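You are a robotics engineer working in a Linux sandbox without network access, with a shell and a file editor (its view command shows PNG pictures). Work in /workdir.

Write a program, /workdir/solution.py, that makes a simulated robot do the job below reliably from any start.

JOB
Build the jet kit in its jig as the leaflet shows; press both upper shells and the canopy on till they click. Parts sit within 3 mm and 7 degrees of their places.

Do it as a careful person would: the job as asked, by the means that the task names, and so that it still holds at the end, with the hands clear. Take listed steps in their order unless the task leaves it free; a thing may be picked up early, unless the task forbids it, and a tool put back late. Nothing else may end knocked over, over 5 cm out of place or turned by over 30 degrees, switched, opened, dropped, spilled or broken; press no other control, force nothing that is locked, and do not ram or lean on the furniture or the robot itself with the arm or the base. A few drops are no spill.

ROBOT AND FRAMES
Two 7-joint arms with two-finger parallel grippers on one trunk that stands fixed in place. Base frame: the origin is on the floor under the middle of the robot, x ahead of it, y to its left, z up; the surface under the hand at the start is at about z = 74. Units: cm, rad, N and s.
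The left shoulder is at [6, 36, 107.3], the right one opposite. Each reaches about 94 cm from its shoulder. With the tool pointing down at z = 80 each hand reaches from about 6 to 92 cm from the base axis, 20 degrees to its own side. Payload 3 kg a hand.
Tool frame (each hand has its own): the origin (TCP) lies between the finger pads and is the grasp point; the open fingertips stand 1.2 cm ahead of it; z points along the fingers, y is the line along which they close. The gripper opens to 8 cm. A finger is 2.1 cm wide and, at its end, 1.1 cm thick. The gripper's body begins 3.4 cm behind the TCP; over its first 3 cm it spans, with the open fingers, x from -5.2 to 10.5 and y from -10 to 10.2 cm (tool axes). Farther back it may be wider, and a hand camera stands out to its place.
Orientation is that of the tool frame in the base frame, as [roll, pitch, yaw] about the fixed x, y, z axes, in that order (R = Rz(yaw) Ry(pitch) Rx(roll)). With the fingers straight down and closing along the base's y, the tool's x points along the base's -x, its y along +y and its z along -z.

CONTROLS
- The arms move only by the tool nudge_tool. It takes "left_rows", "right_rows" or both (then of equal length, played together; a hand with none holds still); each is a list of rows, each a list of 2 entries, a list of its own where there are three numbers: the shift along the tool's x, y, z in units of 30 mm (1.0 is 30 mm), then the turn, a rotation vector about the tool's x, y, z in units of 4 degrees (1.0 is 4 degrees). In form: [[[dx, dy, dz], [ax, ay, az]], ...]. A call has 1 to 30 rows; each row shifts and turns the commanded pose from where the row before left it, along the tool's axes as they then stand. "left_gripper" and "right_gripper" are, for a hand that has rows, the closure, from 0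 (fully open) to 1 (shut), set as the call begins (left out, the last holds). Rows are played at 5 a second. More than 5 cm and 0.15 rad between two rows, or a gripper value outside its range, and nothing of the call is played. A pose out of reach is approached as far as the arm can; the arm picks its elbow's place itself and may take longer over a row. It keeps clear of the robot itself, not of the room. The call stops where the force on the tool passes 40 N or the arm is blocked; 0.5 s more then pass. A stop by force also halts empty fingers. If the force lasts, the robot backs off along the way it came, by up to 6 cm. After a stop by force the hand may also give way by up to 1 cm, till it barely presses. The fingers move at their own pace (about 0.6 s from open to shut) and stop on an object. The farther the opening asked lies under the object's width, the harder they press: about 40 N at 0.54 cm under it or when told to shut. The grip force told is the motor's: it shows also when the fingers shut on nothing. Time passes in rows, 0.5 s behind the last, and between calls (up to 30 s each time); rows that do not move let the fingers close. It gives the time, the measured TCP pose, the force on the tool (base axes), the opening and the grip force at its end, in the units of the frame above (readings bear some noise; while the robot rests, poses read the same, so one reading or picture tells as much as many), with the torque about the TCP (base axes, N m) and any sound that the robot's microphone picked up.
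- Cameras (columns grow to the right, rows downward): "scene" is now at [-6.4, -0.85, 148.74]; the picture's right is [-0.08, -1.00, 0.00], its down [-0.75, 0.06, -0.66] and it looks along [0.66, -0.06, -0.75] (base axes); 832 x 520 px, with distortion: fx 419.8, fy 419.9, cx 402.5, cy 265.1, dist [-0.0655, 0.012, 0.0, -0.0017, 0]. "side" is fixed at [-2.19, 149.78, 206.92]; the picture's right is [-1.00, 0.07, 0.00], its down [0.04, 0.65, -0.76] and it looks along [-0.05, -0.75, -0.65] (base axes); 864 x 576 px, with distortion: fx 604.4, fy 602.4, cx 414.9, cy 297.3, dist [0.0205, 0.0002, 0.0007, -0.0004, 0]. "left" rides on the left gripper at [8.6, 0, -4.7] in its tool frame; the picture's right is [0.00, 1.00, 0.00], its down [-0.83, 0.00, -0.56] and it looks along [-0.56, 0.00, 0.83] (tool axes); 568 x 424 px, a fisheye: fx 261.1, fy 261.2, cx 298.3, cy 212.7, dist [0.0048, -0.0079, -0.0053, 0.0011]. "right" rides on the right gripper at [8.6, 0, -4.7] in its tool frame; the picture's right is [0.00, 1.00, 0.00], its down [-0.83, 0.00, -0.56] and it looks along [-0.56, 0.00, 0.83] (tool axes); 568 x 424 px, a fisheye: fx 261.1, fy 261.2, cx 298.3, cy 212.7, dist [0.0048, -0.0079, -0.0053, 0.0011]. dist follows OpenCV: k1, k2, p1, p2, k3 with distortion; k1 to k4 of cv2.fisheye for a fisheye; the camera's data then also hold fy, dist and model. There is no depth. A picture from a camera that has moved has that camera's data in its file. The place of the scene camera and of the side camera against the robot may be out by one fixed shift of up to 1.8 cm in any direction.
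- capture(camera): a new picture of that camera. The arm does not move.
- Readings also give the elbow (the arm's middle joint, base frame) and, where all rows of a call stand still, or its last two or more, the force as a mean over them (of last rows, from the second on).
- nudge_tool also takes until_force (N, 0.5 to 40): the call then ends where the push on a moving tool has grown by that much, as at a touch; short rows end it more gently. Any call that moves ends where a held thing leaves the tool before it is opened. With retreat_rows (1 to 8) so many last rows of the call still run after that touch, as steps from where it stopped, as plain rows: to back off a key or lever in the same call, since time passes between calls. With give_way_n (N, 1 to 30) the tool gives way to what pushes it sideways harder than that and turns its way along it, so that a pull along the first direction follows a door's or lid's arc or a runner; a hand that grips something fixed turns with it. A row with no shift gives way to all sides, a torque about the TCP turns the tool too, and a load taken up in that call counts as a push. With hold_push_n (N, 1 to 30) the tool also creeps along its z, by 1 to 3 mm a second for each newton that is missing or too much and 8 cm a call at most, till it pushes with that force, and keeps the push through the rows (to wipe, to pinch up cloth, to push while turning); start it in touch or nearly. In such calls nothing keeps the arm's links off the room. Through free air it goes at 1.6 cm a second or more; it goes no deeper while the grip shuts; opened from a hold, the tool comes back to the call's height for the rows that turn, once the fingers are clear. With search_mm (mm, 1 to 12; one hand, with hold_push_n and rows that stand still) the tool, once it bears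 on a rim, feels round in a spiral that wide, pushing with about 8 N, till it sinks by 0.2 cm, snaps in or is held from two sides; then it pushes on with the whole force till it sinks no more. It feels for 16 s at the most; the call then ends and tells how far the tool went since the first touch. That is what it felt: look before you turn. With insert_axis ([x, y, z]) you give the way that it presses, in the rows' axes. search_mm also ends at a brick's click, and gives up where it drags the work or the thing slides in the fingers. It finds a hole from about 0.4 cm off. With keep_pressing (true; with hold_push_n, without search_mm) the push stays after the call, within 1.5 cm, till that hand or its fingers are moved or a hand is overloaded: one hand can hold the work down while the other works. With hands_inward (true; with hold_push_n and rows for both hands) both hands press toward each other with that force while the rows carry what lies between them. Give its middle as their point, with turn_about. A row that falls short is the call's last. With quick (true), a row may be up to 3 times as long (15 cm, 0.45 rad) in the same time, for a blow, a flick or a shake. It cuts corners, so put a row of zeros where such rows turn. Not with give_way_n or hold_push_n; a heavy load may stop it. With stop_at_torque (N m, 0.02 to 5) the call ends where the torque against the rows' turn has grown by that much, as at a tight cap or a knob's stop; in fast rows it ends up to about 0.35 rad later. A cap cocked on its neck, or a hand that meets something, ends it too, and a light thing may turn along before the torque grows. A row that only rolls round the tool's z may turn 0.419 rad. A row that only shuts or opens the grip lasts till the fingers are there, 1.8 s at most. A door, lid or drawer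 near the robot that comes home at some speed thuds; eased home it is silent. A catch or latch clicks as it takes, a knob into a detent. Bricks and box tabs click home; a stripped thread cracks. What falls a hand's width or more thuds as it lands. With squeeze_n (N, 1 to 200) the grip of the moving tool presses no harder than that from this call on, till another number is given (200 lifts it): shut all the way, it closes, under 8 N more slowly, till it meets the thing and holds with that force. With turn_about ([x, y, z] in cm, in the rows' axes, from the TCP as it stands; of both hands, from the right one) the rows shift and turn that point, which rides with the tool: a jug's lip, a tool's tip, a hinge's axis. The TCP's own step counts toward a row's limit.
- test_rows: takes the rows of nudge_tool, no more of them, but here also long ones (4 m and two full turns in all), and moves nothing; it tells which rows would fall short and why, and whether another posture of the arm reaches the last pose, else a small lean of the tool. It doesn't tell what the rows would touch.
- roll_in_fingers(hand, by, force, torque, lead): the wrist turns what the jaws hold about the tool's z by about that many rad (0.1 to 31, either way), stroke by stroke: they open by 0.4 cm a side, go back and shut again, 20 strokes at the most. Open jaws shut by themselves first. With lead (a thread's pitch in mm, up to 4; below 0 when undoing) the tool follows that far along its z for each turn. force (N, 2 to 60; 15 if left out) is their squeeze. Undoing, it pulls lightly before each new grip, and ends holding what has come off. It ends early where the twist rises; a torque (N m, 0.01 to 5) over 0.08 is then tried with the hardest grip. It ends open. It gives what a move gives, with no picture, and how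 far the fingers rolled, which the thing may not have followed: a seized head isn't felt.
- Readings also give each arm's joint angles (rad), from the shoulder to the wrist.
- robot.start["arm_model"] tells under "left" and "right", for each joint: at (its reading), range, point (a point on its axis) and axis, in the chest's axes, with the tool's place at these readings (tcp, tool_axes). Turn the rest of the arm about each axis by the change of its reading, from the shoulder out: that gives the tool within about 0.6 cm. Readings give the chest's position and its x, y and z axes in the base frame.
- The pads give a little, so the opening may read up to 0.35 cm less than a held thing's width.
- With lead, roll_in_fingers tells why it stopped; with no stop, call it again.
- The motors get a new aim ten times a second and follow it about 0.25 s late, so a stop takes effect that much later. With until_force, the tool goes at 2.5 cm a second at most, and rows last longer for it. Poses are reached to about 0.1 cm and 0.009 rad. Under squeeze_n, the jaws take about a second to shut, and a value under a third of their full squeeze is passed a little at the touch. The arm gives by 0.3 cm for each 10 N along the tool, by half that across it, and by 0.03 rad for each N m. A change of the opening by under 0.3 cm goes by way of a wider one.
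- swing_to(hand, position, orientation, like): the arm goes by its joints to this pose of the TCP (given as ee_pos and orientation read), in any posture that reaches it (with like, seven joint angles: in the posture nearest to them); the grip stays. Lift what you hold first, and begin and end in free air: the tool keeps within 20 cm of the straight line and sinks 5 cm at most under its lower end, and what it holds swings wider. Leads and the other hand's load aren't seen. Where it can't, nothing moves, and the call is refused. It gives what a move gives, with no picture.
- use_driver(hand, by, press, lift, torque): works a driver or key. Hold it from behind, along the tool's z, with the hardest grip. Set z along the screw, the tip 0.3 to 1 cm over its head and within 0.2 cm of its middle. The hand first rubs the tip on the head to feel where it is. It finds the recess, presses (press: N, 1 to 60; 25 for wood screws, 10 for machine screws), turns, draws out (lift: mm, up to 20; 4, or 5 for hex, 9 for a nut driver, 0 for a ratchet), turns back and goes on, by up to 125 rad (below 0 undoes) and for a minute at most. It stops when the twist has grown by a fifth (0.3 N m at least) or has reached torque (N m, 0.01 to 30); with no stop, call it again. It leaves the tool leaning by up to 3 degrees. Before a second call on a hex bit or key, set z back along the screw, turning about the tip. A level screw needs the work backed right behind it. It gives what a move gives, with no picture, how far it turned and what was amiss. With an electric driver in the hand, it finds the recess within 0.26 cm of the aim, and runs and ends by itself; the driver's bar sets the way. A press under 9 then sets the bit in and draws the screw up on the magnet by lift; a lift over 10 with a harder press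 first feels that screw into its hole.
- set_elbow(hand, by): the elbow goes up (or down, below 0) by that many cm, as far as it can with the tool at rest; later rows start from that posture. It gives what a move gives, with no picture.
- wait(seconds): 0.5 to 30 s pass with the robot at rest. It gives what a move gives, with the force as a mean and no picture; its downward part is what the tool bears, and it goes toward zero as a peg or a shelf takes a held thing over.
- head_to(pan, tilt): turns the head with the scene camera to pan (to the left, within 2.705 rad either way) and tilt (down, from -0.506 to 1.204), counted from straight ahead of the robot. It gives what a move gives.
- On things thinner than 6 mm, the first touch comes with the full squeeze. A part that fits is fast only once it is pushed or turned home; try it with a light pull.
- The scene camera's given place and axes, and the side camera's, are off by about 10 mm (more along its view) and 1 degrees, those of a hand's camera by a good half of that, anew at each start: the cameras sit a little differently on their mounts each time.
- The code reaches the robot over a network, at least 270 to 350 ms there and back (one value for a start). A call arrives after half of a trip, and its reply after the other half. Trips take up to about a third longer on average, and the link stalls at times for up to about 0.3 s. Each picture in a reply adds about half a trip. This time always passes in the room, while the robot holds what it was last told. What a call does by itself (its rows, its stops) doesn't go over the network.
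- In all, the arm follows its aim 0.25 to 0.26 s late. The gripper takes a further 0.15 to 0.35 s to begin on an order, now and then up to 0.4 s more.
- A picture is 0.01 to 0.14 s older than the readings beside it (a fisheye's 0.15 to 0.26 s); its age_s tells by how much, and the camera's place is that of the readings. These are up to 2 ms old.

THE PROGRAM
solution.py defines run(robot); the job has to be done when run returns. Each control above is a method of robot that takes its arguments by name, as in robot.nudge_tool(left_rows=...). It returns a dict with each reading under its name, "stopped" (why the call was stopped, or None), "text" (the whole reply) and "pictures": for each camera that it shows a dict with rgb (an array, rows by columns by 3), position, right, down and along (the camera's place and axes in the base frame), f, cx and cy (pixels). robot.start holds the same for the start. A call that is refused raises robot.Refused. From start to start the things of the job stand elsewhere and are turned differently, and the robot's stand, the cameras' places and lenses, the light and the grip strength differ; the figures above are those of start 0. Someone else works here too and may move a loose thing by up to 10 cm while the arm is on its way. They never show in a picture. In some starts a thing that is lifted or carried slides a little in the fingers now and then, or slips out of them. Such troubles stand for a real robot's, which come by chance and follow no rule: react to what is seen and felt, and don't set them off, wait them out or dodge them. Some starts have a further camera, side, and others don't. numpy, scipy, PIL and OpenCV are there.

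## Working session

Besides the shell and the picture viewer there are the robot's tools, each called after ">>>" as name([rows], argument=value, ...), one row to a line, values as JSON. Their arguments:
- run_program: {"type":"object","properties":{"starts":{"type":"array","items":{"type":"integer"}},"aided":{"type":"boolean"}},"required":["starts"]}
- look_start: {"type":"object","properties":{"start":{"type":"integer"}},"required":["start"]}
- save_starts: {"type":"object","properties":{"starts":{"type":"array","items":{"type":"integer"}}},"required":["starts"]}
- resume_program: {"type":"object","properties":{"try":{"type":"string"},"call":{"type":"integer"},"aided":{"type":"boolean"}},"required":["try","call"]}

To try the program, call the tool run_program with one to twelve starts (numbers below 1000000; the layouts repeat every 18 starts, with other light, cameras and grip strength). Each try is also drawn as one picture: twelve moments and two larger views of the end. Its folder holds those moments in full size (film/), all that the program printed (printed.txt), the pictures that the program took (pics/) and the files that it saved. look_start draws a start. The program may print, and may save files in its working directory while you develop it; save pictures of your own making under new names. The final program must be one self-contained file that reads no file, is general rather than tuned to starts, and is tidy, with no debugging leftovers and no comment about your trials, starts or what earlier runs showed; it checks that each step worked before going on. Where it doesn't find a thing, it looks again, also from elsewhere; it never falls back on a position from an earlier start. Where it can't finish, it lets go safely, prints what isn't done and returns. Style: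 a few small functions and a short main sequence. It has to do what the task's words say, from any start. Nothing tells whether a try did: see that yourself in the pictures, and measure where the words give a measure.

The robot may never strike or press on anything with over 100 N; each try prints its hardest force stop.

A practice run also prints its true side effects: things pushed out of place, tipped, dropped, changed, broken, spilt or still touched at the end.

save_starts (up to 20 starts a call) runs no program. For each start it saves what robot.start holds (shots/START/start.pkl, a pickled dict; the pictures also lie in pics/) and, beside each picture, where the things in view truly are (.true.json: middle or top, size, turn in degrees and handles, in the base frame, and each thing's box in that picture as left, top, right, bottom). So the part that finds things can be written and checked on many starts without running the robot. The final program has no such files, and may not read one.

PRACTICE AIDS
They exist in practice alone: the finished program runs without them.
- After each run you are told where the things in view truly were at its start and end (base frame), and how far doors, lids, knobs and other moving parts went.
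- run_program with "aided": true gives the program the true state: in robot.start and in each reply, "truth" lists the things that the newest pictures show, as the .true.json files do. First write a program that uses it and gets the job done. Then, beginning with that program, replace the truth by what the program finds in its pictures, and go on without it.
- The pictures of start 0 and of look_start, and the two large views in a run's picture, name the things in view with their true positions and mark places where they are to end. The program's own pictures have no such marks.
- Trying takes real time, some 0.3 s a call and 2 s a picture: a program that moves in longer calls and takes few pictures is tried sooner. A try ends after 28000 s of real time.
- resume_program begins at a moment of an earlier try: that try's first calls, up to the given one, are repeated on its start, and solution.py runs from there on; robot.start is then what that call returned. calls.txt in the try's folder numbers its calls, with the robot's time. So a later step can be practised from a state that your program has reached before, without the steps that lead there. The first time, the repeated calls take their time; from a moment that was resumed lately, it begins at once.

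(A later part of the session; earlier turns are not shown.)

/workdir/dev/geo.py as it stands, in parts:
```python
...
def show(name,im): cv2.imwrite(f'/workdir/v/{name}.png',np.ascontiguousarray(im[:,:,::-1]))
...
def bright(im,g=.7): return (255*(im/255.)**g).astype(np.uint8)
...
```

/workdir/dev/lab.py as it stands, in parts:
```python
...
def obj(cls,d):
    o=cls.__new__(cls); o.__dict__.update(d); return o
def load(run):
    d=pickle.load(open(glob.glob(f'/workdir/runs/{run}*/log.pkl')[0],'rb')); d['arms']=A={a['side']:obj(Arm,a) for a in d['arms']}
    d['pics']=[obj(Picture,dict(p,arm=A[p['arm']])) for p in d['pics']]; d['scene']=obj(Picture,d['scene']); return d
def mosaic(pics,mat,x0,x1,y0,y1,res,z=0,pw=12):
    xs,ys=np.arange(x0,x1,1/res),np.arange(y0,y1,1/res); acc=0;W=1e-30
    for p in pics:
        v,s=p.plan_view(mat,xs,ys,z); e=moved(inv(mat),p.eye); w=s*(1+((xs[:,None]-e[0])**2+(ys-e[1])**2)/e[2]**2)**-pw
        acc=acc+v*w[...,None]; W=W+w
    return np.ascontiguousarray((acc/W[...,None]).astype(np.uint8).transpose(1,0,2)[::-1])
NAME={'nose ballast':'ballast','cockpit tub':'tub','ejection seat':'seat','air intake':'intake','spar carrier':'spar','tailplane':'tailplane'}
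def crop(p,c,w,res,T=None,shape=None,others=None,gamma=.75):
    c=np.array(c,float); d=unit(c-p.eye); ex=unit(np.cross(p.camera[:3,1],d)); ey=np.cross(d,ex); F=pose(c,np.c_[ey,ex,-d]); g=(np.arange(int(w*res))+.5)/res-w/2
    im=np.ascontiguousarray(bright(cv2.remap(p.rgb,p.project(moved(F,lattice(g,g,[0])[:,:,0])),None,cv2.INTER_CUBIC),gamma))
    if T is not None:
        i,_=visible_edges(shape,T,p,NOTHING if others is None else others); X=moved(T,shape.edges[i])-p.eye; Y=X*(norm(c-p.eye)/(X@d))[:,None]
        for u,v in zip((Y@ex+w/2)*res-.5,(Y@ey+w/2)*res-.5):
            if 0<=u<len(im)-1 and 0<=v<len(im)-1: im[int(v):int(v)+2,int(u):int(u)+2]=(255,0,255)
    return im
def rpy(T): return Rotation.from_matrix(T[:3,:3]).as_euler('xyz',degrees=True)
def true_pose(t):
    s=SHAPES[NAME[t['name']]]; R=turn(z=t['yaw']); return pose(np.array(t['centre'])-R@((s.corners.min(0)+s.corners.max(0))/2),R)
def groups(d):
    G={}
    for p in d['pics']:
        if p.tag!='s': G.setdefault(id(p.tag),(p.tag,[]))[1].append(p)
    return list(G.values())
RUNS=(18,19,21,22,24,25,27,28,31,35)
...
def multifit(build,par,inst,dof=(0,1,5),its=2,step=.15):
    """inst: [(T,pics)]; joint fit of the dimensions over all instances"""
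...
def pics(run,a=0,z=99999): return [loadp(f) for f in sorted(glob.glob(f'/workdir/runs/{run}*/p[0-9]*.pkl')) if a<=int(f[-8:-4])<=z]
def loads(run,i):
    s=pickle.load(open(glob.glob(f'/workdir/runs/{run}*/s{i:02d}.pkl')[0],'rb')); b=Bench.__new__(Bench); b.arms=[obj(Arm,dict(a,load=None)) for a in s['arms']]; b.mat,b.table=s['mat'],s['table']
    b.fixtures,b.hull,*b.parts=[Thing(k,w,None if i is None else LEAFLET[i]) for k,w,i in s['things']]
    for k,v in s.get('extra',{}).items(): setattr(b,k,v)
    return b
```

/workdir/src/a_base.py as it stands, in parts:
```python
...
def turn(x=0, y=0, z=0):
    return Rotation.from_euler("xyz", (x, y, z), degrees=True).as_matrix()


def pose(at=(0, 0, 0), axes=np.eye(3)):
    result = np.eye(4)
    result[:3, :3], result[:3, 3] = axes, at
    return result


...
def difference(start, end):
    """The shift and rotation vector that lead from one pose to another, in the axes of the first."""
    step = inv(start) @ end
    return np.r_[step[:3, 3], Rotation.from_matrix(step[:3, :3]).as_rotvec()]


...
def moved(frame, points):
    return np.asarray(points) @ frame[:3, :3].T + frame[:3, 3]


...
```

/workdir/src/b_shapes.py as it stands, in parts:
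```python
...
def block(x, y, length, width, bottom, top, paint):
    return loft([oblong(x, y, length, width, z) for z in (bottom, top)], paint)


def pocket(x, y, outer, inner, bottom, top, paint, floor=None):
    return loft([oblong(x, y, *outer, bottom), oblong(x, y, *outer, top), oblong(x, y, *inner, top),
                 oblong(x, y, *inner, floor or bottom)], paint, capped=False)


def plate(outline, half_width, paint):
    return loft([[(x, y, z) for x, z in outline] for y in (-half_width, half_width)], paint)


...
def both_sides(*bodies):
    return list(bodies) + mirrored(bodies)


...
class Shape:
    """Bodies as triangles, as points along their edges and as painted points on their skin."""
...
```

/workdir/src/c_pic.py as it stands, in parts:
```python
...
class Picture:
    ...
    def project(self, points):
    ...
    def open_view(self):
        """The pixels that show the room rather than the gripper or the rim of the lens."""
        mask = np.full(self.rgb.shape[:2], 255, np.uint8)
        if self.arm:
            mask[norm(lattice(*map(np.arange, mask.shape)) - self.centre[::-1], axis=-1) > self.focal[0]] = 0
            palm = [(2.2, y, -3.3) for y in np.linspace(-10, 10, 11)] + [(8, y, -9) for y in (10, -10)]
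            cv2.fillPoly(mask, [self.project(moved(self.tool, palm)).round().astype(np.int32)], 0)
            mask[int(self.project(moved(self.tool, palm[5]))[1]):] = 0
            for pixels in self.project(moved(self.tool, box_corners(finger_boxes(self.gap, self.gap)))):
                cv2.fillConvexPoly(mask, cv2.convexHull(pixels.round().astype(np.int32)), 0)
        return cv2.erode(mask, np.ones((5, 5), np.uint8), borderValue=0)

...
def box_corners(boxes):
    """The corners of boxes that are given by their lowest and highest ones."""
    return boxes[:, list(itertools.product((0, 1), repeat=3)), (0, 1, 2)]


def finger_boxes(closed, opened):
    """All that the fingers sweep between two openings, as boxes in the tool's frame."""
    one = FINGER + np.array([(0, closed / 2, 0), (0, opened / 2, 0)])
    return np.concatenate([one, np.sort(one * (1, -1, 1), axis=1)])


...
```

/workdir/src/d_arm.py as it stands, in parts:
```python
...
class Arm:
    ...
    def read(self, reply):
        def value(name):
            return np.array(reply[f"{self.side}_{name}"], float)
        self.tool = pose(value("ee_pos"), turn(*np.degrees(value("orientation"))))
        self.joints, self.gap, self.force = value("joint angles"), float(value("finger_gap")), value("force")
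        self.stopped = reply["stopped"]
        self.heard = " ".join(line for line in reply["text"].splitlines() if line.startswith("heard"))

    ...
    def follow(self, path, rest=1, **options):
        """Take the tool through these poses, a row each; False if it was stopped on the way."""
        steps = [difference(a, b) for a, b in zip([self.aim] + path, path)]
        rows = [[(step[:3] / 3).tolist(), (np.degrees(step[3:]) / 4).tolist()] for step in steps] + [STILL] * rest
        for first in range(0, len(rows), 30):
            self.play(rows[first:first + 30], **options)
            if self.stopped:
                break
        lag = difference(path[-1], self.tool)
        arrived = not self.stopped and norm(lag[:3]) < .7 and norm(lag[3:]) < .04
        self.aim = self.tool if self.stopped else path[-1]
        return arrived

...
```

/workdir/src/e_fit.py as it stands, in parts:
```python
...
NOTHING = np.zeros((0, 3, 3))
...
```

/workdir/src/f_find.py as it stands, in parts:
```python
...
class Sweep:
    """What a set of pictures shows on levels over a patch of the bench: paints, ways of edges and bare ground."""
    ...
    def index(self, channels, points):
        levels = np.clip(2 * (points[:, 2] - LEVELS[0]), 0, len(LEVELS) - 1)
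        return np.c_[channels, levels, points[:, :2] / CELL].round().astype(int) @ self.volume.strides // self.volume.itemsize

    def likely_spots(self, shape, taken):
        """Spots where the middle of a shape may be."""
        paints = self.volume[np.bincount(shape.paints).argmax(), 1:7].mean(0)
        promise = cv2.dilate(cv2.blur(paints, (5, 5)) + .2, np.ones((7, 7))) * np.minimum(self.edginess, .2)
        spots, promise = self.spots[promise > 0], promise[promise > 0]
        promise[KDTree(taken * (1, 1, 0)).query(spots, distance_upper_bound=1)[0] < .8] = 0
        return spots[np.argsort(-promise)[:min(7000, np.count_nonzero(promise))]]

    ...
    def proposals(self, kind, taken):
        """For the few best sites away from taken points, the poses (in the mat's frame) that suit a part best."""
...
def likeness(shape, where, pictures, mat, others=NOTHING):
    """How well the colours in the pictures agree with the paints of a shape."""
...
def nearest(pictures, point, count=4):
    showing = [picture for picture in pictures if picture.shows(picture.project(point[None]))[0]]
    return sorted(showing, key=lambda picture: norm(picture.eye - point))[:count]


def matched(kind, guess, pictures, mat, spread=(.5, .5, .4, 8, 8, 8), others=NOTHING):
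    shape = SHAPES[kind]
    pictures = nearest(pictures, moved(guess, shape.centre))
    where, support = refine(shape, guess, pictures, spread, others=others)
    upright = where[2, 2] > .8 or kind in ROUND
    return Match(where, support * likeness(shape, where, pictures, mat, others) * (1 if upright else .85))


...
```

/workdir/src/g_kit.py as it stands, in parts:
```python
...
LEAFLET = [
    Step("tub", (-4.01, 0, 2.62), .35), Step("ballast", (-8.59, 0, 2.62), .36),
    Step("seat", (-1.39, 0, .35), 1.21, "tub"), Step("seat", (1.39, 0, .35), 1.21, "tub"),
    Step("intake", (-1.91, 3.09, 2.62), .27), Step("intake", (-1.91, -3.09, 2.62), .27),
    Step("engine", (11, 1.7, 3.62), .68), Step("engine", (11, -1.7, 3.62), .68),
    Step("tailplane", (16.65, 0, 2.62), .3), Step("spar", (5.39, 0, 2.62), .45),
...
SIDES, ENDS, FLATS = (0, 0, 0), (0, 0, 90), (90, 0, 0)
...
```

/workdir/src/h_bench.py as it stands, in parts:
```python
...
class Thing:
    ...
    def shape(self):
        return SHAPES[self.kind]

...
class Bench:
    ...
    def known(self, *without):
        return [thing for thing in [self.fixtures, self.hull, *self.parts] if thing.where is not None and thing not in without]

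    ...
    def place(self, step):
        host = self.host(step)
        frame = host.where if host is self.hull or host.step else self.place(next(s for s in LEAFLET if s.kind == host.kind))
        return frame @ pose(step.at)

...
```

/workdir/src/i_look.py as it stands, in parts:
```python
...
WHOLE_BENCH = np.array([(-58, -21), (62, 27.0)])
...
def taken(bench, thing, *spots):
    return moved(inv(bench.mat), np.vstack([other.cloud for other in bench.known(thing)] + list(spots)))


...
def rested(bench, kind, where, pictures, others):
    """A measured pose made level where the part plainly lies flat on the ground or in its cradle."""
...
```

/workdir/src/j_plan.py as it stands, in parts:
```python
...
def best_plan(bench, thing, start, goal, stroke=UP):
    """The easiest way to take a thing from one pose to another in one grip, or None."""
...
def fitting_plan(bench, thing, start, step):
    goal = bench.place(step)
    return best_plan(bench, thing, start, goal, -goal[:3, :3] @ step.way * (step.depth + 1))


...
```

View /workdir/v/a.png

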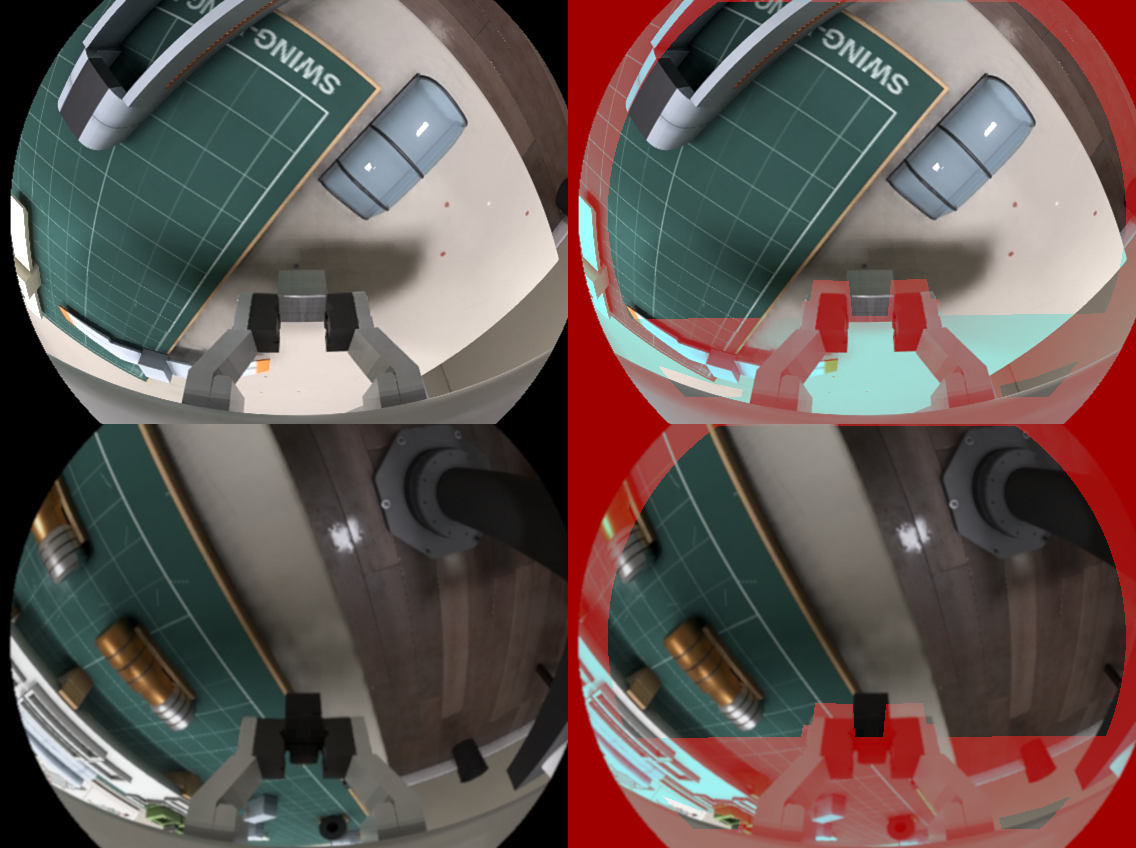

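```bash
cd /workdir; cat > /tmp/a.py <<'E'
exec(open('/workdir/dev/lab.py').read())
rows=[]
for n in (98,135):
    p=pics('023',n,n)[0]; print(p.gap,p.arm.mount[:3,3],p.arm.given_mount[:3,3],difference(p.arm.given_mount,p.arm.mount), p.centre)
    im=cv2.resize(bright(p.rgb[250:424,170:440],.6),None,fx=5,fy=5,interpolation=cv2.INTER_CUBIC)[:560]
    for bx in p.project(moved(p.tool,box_corners(finger_boxes(p.gap,p.gap))))[:2]:
        for u,v in bx: cv2.circle(im,(int((u-170+.5)*5),int((v-250+.5)*5)),3,(255,0,0),-1)
    rows.append(im)
show('a',np.vstack(rows))
E
OMP_NUM_THREADS=1 python3 /tmp/a.py
```

```text
1.72 [ 8.32 -0.15 -4.88] [ 8.6  -0.01 -4.78] [-0.15  0.29  0.08 -0.01  0.01  0.  ] [298.3 212.7]
1.32 [ 7.95 -0.08 -4.57] [ 8.52  0.05 -4.73] [-0.13  0.39  0.45 -0.01  0.    0.  ] [298.3 212.7]
```

View /workdir/v/a.png

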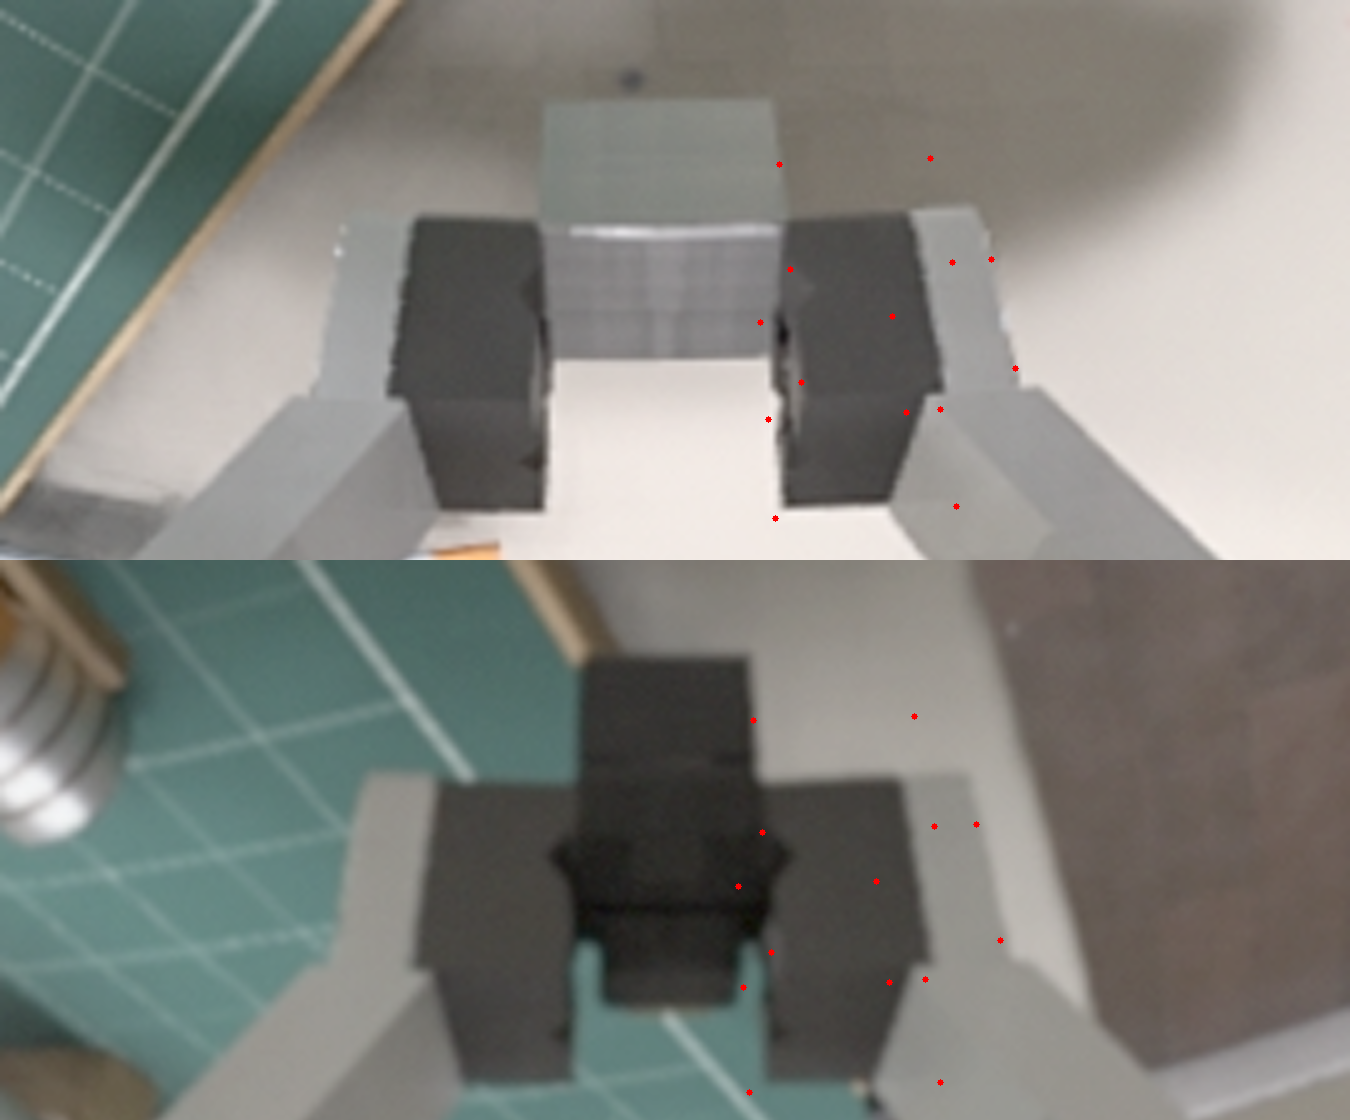

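```bash
cd /workdir; python3 - <<'E'
import re
p='src/c_pic.py'; s=open(p).read()
old=s[s.index("            palm = [(2.2, y, -3.3)"):s.index("            for pixels in self.project(moved(self.tool, box_corners")]
new='''            palm = self.project(moved(self.tool, [(2.2, y, -3.3) for y in np.linspace(-10, 10, 11)]))
            cv2.fillPoly(mask, [np.int32([(0, palm[0, 1]), *palm, (999, palm[-1, 1]), (999, 999), (0, 999)])], 0)
'''
s=s.replace(old,new)
s=s.replace("box_corners(finger_boxes(self.gap, self.gap)))):","box_corners(finger_boxes(self.gap, self.gap)) * (.8, 1, 1))):")
open(p,'w').write(s)
p='src/d_arm.py'; s=open(p).read()
s=s.replace('''False if it was stopped on the way."""
''','''False if it was stopped on the way."""
        path = path or [self.aim]
''')
open(p,'w').write(s)
E
cat > /tmp/a.py <<'E'
exec(open('/workdir/dev/lab.py').read())
P=pics('023',200,213); print([p.n for p in P])
b=P[-1].bench; t=b.parts[3]; T=inv(b.mat)@t.where; print(T[:3,3],rpy(T))
ims=[crop(p,t.centre,8,40,t.where,t.shape) for p in P[-3:]]
S=pics('023',0,44); Q=nearest(S,t.centre,3)
ims2=[crop(p,t.centre,8,40) for p in Q]
p=pics('023',135,135)[0]; del p.__dict__['arm']; p.arm=p.bench.arms[1]; p.__dict__.pop('open_view',0); im=p.rgb.copy(); im[p.open_view==0,0]=160
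show('a',np.vstack([np.hstack(ims+[cv2.resize(im,(420,320))]),np.hstack(ims2+[np.zeros((320,420,3),np.uint8)])]))
print(fitting_plan(b,t,t.where,LEAFLET[3]), fitting_plan(b,t,b.place(LEAFLET[3]),LEAFLET[3]), best_plan(b,t,t.where,t.where))
E
OMP_NUM_THREADS=1 python3 /tmp/a.py
```

```text
[201, 203, 205, 209, 211, 213]
[-28.98 -18.24   0.06] [-180.    -71.78  162.45]
None Plan(arm=<__main__.Arm object at 0x7f19cac747d0>, grip=Grip(tool=array([[-0.98,  0.  , -0.21,  0.63],
       [ 0.  ,  1.  ,  0.  ,  0.  ],
       [ 0.21,  0.  , -0.98,  3.1 ],
       [ 0.  ,  0.  ,  0.  ,  1.  ]]), width=np.float64(1.3599999999999999), cost=np.float64(1.3077170588170621)), start=array([[-0.  ,  1.  ,  0.03, 65.53],
       [-1.  , -0.  ,  0.  ,  2.63],
       [ 0.  , -0.03,  1.  , 78.07],
       [ 0.  ,  0.  ,  0.  ,  1.  ]]), goal=array([[-0.  ,  1.  ,  0.03, 65.53],
       [-1.  , -0.  ,  0.  ,  2.63],
       [ 0.  , -0.03,  1.  , 78.07],
       [ 0.  ,  0.  ,  0.  ,  1.  ]]), stroke=array([0.06, 0.01, 2.21]), cost=np.float64(1.9424371128596003)) None
```

View /workdir/v/a.png

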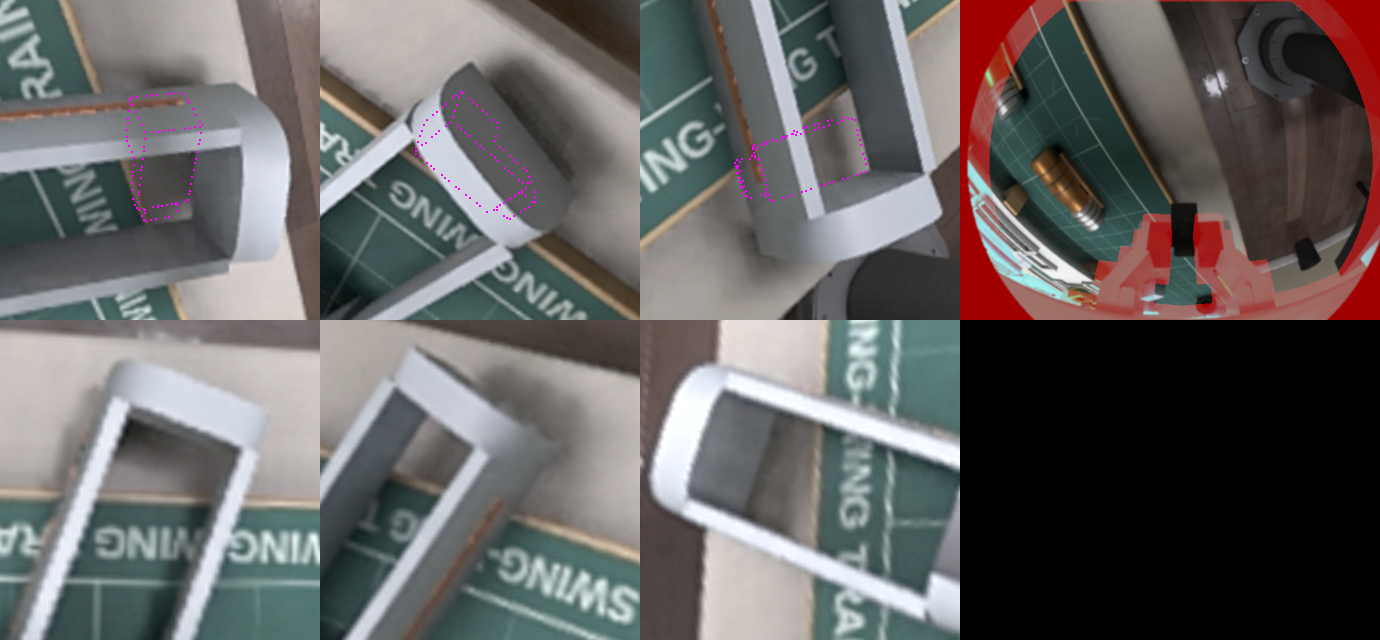

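```bash
cd /workdir; cat > /tmp/a.py <<'E'
exec(open('/workdir/dev/lab.py').read())
S=pics('023',0,44); b=loads('023',0)
for p in S: p.arm=next(a for a in b.arms if a.side==p.arm.side); p.__dict__.pop('open_view',0)
m=mosaic(S,b.mat,-60,62,-24,26,11,z=0.5)
for t in b.known():
    c=moved(inv(b.mat),t.centre); cv2.putText(m,t.kind,(int((c[0]+60)*11),int((26-c[1])*11)),0,.4,(255,0,255))
c=moved(b.mat,(-2.3,-18.2,.5)); Q=nearest(S,c,4)
r=np.hstack([crop(p,c,8,40) for p in Q]); show('a',np.vstack([m[:,:1340],np.pad(r,((0,0),(0,60),(0,0)))]))
print([ (t['name'],t['centre'],t['yaw']) for t in json.load(open('shots/0/pics/000_scene.true.json')) ] if 0 else '')
E
OMP_NUM_THREADS=1 python3 /tmp/a.py; ls shots/0 shots/0/pics
```

```text
shots/0:
pics
start.pkl

shots/0/pics:
000_left.json
000_left.png
000_left.true.json
000_right.json
000_right.png
000_right.true.json
000_scene.json
000_scene.png
000_scene.true.json
000_side.json
000_side.png
000_side.true.json
```

View /workdir/v/a.png

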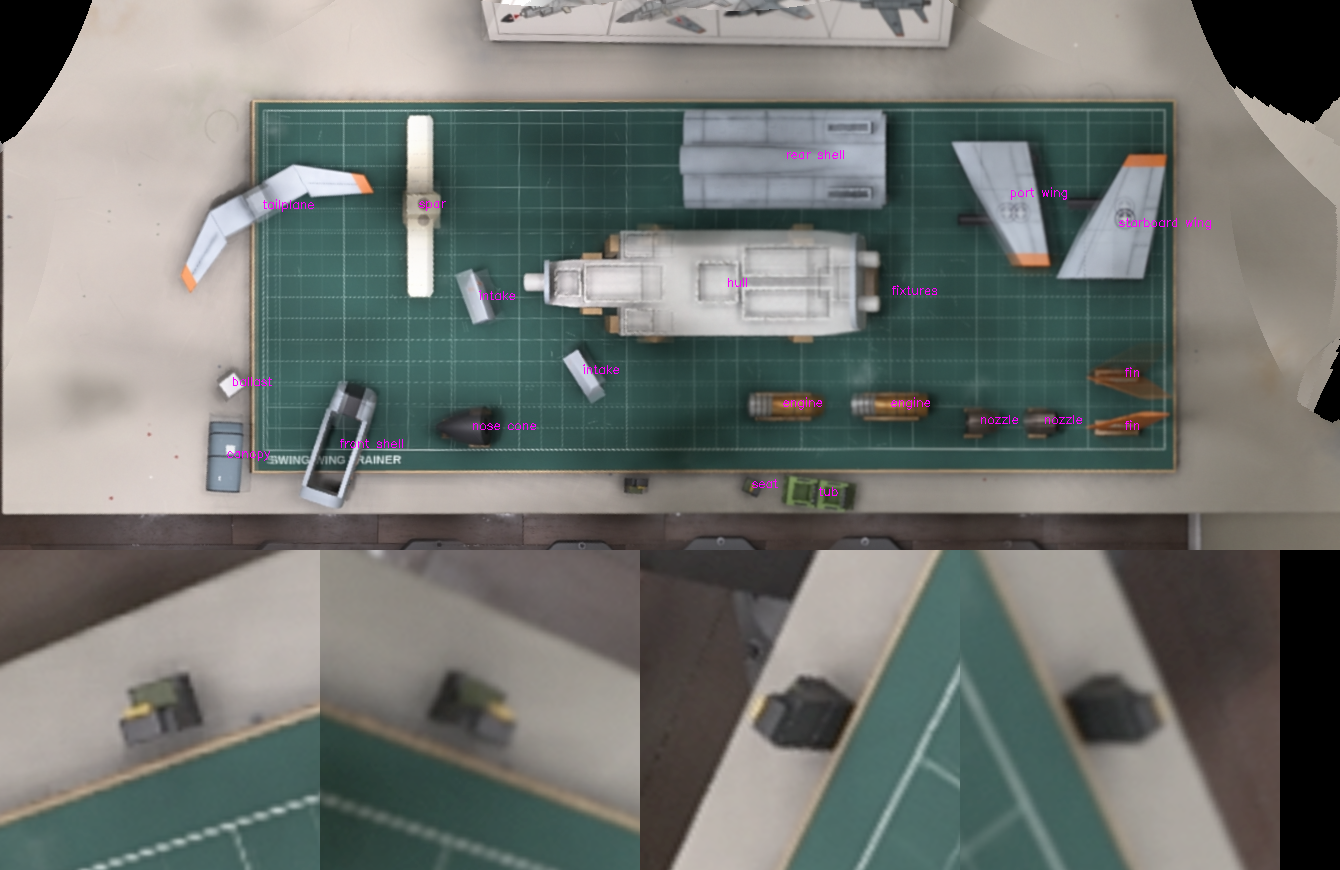

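```bash
cd /workdir; cat > /tmp/a.py <<'E'
exec(open('/workdir/dev/lab.py').read())
S=pics('023',0,44); b=loads('023',0)
for p in S: p.arm=next(a for a in b.arms if a.side==p.arm.side); p.__dict__.pop('open_view',0)
t0=time.time(); sw=Sweep(S,b.mat,WHOLE_BENCH); print(time.time()-t0)
t=b.parts[3]; tk=taken(b,t); sp=sw.likely_spots(t.shape,tk); d=norm(sp[:,:2]-(-2.3,-18.2),axis=1); print(len(sp),np.flatnonzero(d<.5))
for site in sw.proposals('seat',tk):
    for g in site:
        m=matched('seat',b.mat@g,S,b.mat); T=inv(b.mat)@m.where; print(moved(g,t.shape.centre),rpy(g).round(),'->',moved(T,t.shape.centre),rpy(T).round(),round(m.quality,2))
    print()
for y in (0,90,180,270):
    g=b.mat@pose((-2.3,-18.2,-1),turn(z=y)); m=matched('seat',g,S,b.mat); T=inv(b.mat)@m.where; print(moved(T,t.shape.centre),rpy(T).round(),round(m.quality,2))
print([(t['name'],t['centre'],t['yaw']) for t in json.load(open('shots/0/pics/000_scene.true.json')) if 'seat' in t['name']])
E
OMP_NUM_THREADS=1 python3 /tmp/a.py
```

```text
11.340026617050171
7000 [21 24 28 29 30 42 51 57 58 62 63 83 85 89]
[ -2.   -18.05  -0.42] [-180.   90.    0.] -> [ -1.92 -18.02  -0.49] [117.  68. -59.] 0.15
[ -2.25 -18.05  -0.31] [180. -72.  -0.] -> [ -2.44 -17.66   0.01] [171. -63.   6.] 0.17
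[ -2.5  -17.8   -0.42] [84. 90.  0.] -> [ -2.35 -17.88  -0.31] [ 74.  79. -15.] 0.13
[ -2.25 -18.55  -0.42] [-84.  90.   0.] -> [ -2.29 -18.63  -0.41] [-5. 82. 83.] 0.14
[ -2.5  -17.55  -0.31] [180. -72. 180.] -> [ -2.45 -17.68  -0.17] [-173.  -66.  172.] 0.18
[ -2.   -17.8   -0.42] [120.  90.   0.] -> [ -1.92 -17.89  -0.38] [ -43.   89. -161.] 0.11

[-30.   -17.3    0.69] [-180.  -72.  -24.] -> [-30.   -17.22   0.51] [157. -73.  -7.] 0.19
[-30.25 -17.8   -0.31] [180. -72. -12.] -> [-30.15 -17.67  -0.15] [178. -70.  -5.] 0.2
[-30.25 -17.8   -0.31] [180. -72. 168.] -> [-30.25 -17.66  -0.24] [-176.  -71.  168.] 0.22
[-29.75 -17.05   0.69] [180. -72. 168.] -> [-29.88 -16.97   0.83] [-165.  -74.  154.] 0.18
[-30.   -17.05   0.69] [180. -72.  -0.] -> [-30.   -16.98   0.64] [171. -69.   7.] 0.15
[-29.75 -17.8    0.95] [  0. -20. -96.] -> [-29.34 -17.77   0.91] [ -6. -20. -90.] 0.17

[ 46.5  -12.55   0.95] [  0.  20. 168.] -> [ 46.49 -12.48   0.89] [  2.  14. 176.] 0.05
[ 46.5  -13.55   0.95] [  0.  20. 180.] -> [ 46.42 -13.47   0.91] [  6.  12. 178.] 0.04
[ 46.75 -15.05  -0.32] [-90.   0.   0.] -> [ 46.85 -15.28  -0.56] [-89. -12.  -4.] 0.06
[ 46.5  -11.55   0.95] [   0.   20. -168.] -> [ 46.45 -11.65   0.96] [  -8.   13. -179.] 0.06
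[ 46.75 -15.05  -0.32] [-90.   0. 180.] -> [ 46.65 -15.58  -0.54] [ -92.   -2. -176.] 0.03
[ 46.75 -15.05  -0.32] [ 90.   0. 180.] -> [ 46.63 -15.25  -0.59] [ 89.  -3. 176.] 0.04

[-24.25 -16.05   0.95] [  0. -20. -84.] -> [-24.42 -16.09   0.85] [ 10. -17. -92.] 0.06
[-26.   -15.8    0.69] [-180.  -72.  -24.] -> [-26.12 -15.9    0.36] [-176.  -72.  -28.] 0.09

[46.5  -7.8   0.95] [  0.  20. 180.] -> [46.57 -7.83  0.56] [  1.  15. 180.] 0.05

[ -2.3  -18.15   0.66] [-7. -7. -2.] 0.29
[ -2.24 -18.15   0.48] [ 0.  1. 88.] 0.46
[ -2.24 -18.19   0.53] [  6.  -5. 177.] 0.27
[ -2.34 -18.29   0.68] [  4.  -2. -91.] 0.24<sys>:0: UserWarning: Gimbal lock detected. Setting third angle to zero since it is not possible to uniquely determine all angles.
Traceback (most recent call last):
  File "/tmp/a.py", line 12, in <module>
    print([(t['name'],t['centre'],t['yaw']) for t in json.load(open('shots/0/pics/000_scene.true.json')) if 'seat' in t['name']])
                                                                                                                      ~^^^^^^^^
TypeError: string indices must be integers, not 'str'
```

```bash
cd /workdir
cat > /tmp/a.py <<'E'
exec(open('/workdir/dev/lab.py').read())
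P=pics('023',45,50); b=P[0].bench; t=b.parts[0]
for p in P: p.__dict__.pop('open_view',0)
m=matched('tub',t.where,P,b.mat); T=rested(b,'tub',m.where,P,NOTHING); print(m.quality,likeness(t.shape,T,P,b.mat),(inv(b.mat)@T)[:3,3],rpy(inv(b.mat)@T))
c=moved(T,t.shape.centre)
show('a',np.vstack([np.hstack([crop(p,c,7.5,62) for p in P]),np.hstack([crop(p,c,7.5,62,T,t.shape) for p in P])]))
E
OMP_NUM_THREADS=1 python3 /tmp/a.py
```

```text
0.31052783327262823 0.7204265342440417 [ 14.37 -18.97  -1.  ] [ -0.     0.01 172.66]
```

View /workdir/v/a.png

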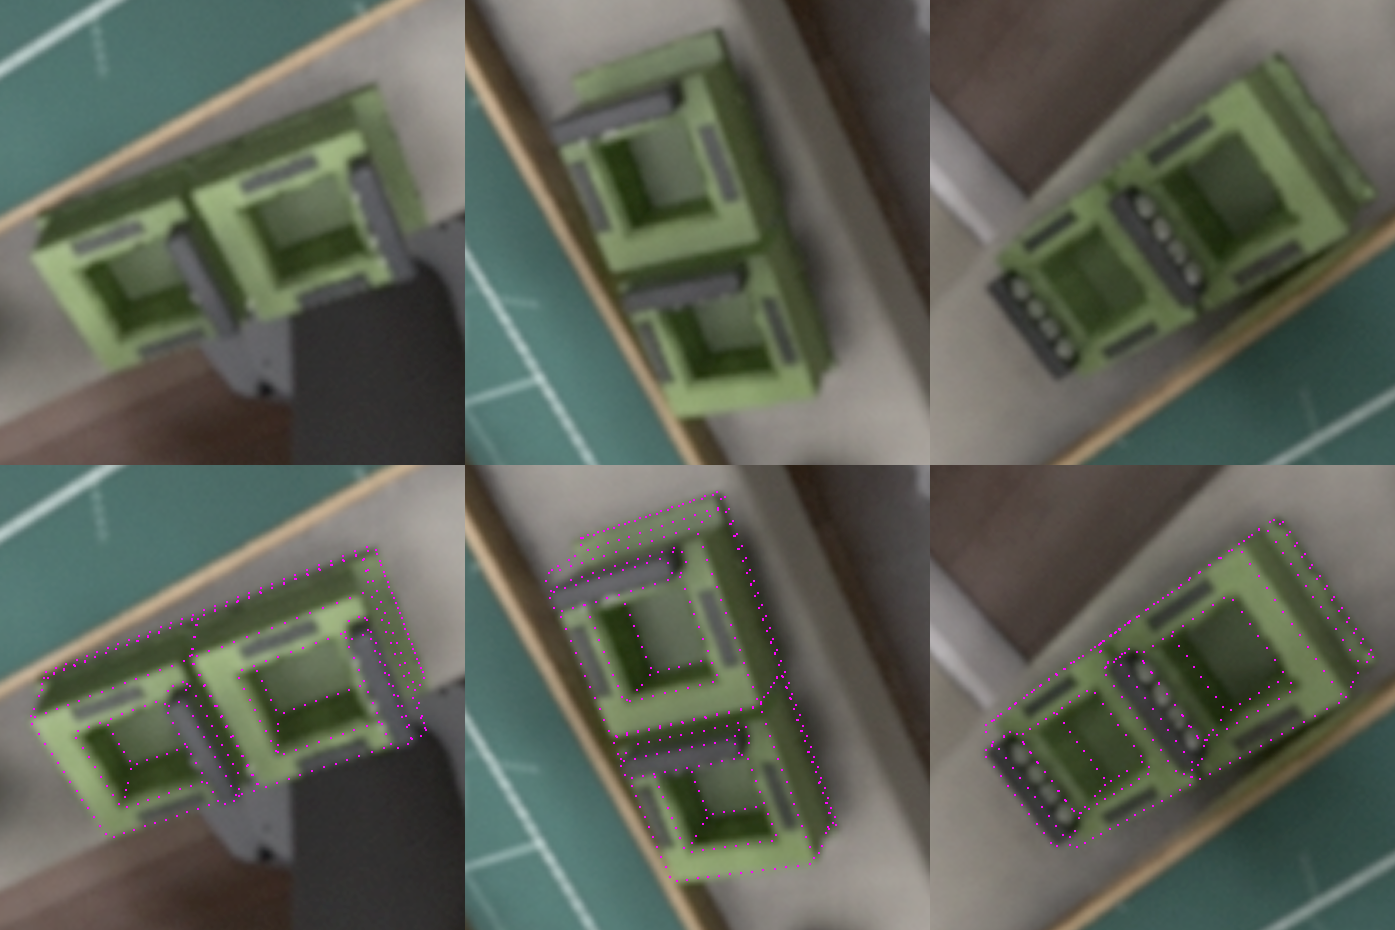

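```bash
cd /workdir; cat > /tmp/a.py <<'E'
exec(open('/workdir/dev/lab.py').read())
I={'tub':[],'seat':[]}
for r in RUNS:
    d=load(f'022_start{r}')
    for t,P in groups(d):
        k=NAME.get(t['name'])
        if k in I and t['tilt']==0:
            for p in P: p.__dict__.pop('open_view',0)
            m=matched(k,true_pose(t),P,d['mat']); T=m.where; base=75 if T[2,3]>74.5 else 74
            if m.quality>.25 and abs(T[2,3]-base)<.2: I[k].append((pose((T[0,3],T[1,3],base),turn(z=rpy(T)[2])),P))
pickle.dump({k:[(T,[{kk:v for kk,v in vars(p).items() if kk in('rgb','given','focal','centre','dist','fisheye','tool','gap')}|{'mount':p.arm.mount} for p in P]) for T,P in v] for k,v in I.items()},open('/tmp/inst.pkl','wb'))
print({k:len(v) for k,v in I.items()})
def tub(L,W,t,c,ol,ow,h,il,iw,fl,cx,cl,cy,cw,dx,dxt,dt,dw,dh):
    B=[block(0,0,L,W,0,t,'olive')]
    for x in (-c,c):
        B+=[pocket(x,0,(ol,ow),(il,iw),t,h,'olive',fl),plate([(x+dx,h),(x+dx+dt,h),(x+dxt+dt,dh),(x+dxt,dh)],dw/2,'black')]
        B+=both_sides(block(x+cx,cy,cl,cw,h,h+.03,'black'))
    return [(v,[f for f,_ in F]) for v,F in B]
par=dict(L=5.95,W=2.56,t=.18,c=1.42,ol=2.6,ow=2.56,h=1.56,il=1.7,iw=1.63,fl=.35,cx=0,cl=1.2,cy=1.05,cw=.26,dx=-1.1,dxt=-1.2,dt=.25,dw=1.94,dh=2.13)
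par,Ts=multifit(tub,par,I['tub'],its=3,step=.12); pickle.dump((par,Ts),open('/tmp/tub.pkl','wb'))
E
OMP_NUM_THREADS=1 python3 /tmp/a.py
```

```text
{'tub': 9, 'seat': 19}Traceback (most recent call last):
  File "/tmp/a.py", line 20, in <module>
    par,Ts=multifit(tub,par,I['tub'],its=3,step=.12); pickle.dump((par,Ts),open('/tmp/tub.pkl','wb'))
           ~~~~~~~~^^^^^^^^^^^^^^^^^^^^^^^^^^^^^^^^^
  File "<string>", line 43, in multifit
  File "/workdir/dev/mesh.py", line 22, in __init__
    V.append(v); F+=[[i+k for i in a] for a,c in f]; s.col+=[c for a,c in f]; k+=len(v)
                                          ^^^
ValueError: too many values to unpack (expected 2)
```

```bash
cd /workdir; sed -i 's/    return \[(v,\[f for f,_ in F\]) for v,F in B\]/    return B/' /tmp/a.py; cat >> /tmp/a.py <<'E'
S=Shape(tub(**par),.15); ims=[]
for j in (0,3,5):
    T=Ts[j]; ims.append(np.hstack([crop(p,moved(T,S.centre),7.5,50,T,S) for p in I['tub'][j][1][:3]]))
show('a',np.vstack(ims))
E
OMP_NUM_THREADS=1 python3 /tmp/a.py
```

```text
{'tub': 9, 'seat': 19}
9 sup 0.62 L=5.87, W=2.42, t=0.18, c=1.40, ol=2.79, ow=2.58, h=1.57, il=1.81, iw=1.63, fl=0.35, cx=0.11, cl=1.20, cy=1.13, cw=0.34, dx=-1.19, dxt=-1.19, dt=0.31, dw=1.94, dh=2.13
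```

View /workdir/v/a.png

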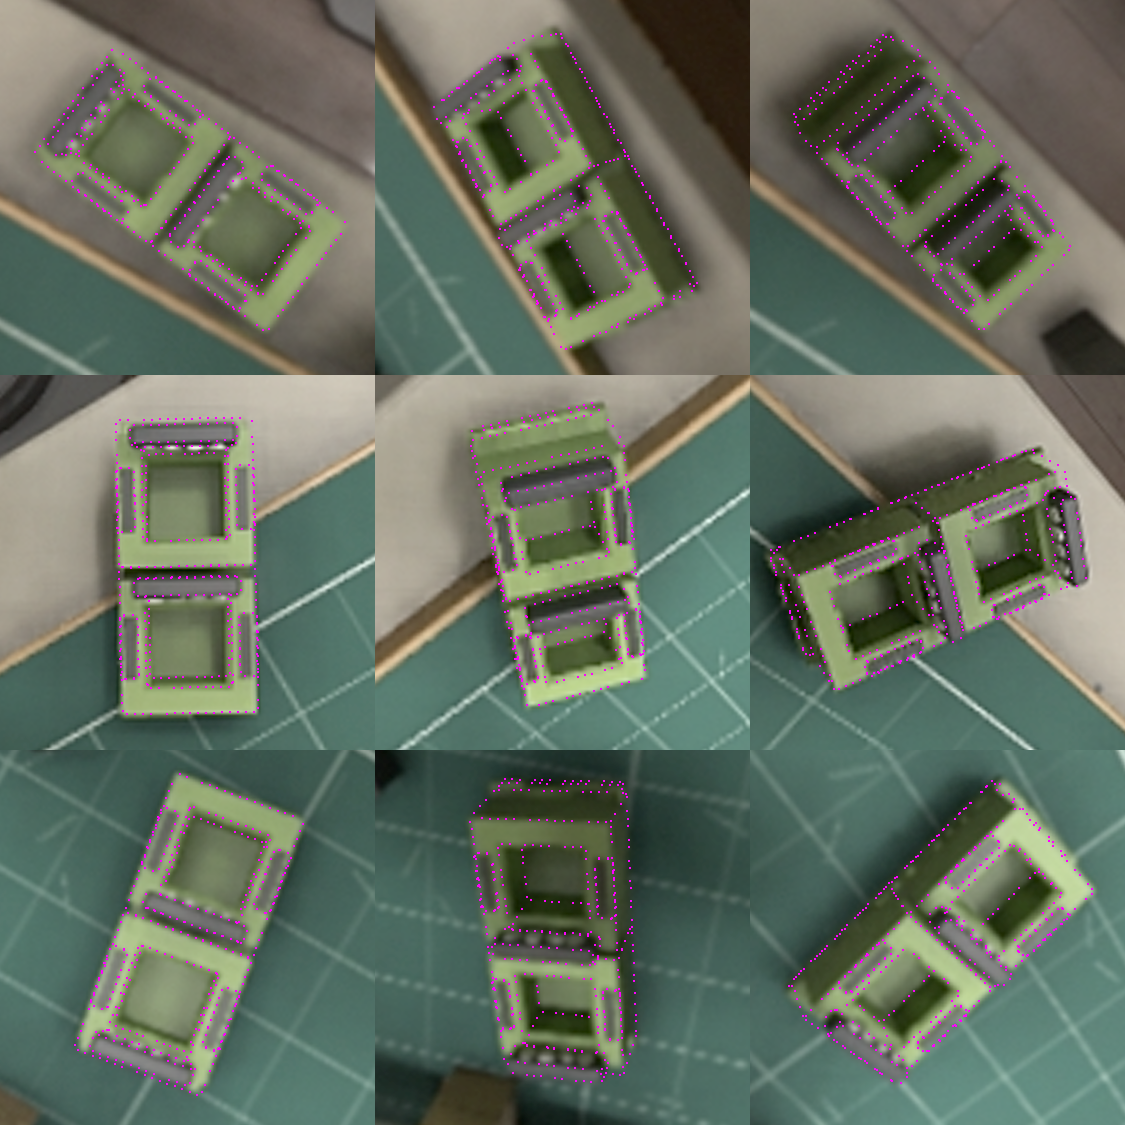

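```bash
cd /workdir; cat > /tmp/a.py <<'E'
exec(open('/workdir/dev/lab.py').read())
class A_: pass
def mk(d):
    a=A_(); a.mount=d['mount']; return obj(Picture,dict(d,arm=a))
I={k:[(T,[mk(d) for d in P]) for T,P in v] for k,v in pickle.load(open('/tmp/inst.pkl','rb')).items()}
def tub(L,W,t,c,ow,h,il,iw,fl,cx,cl,cy,cw,dx,dt,dw,dh,ol=2.63):
    B=[block(0,0,L,W,0,t,'olive')]
    for x in (-c,c):
        B+=[pocket(x,0,(ol,ow),(il,iw),t,h,'olive',fl),block(x+dx,0,dt,dw,h,dh,'black')]
        B+=both_sides(block(x+cx,cy,cl,cw,h,h+.03,'black'))
    return B
par=dict(L=5.9,W=2.56,t=.18,c=1.4,ow=2.56,h=1.56,il=1.65,iw=1.63,fl=.25,cx=0.1,cl=1.2,cy=1.1,cw=.26,dx=-1.05,dt=.3,dw=1.94,dh=2.13,ol=2.62)
par,Ts=multifit(tub,par,I['tub'],its=1,step=.12)
def seat(l,w,h,bx,bh,hx,hl,hw,hh,cw,ch):
    return [plate([(bx,h),(bx,bh),(l,bh),(l,0),(-l,0),(-l,h)],w,'black'),plate([(-l+.02,h),(bx,h),(bx,bh-.06),(bx-.12,bh-.06),(bx-.12,ch),(-l+.02,ch)],cw,'khaki'),block(hx,0,hl,hw,bh,hh,'black'),block(-.05,0,.14,.63,2.88,3.02,'yellow')]
p2,T2=multifit(seat,dict(l=.67,w=.68,h=1.3,bx=.12,bh=2.52,hx=.34,hl=.64,hw=.89,hh=3.02,cw=.53,ch=1.41),I['seat'],its=2,step=.12)
S=Shape(seat(**p2),.12); ims=[]
for j in (0,5,9,12): ims+=[crop(p,moved(T2[j],S.centre),4.5,75,T2[j],S) for p in I['seat'][j][1][1:3]]
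show('a',np.vstack([np.hstack(ims[:4]),np.hstack(ims[4:])]))
E
OMP_NUM_THREADS=1 python3 /tmp/a.py
```

```text
9 sup 0.61 L=5.91, W=2.44, t=0.17, c=1.39, ow=2.58, h=1.57, il=1.71, iw=1.63, fl=0.36, cx=0.10, cl=1.20, cy=1.08, cw=0.23, dx=-1.05, dt=0.31, dw=1.94, dh=2.14, ol=2.77
19 sup 0.56 l=0.66, w=0.68, h=1.33, bx=0.12, bh=2.52, hx=0.32, hl=0.64, hw=0.89, hh=3.02, cw=0.53, ch=1.40
```

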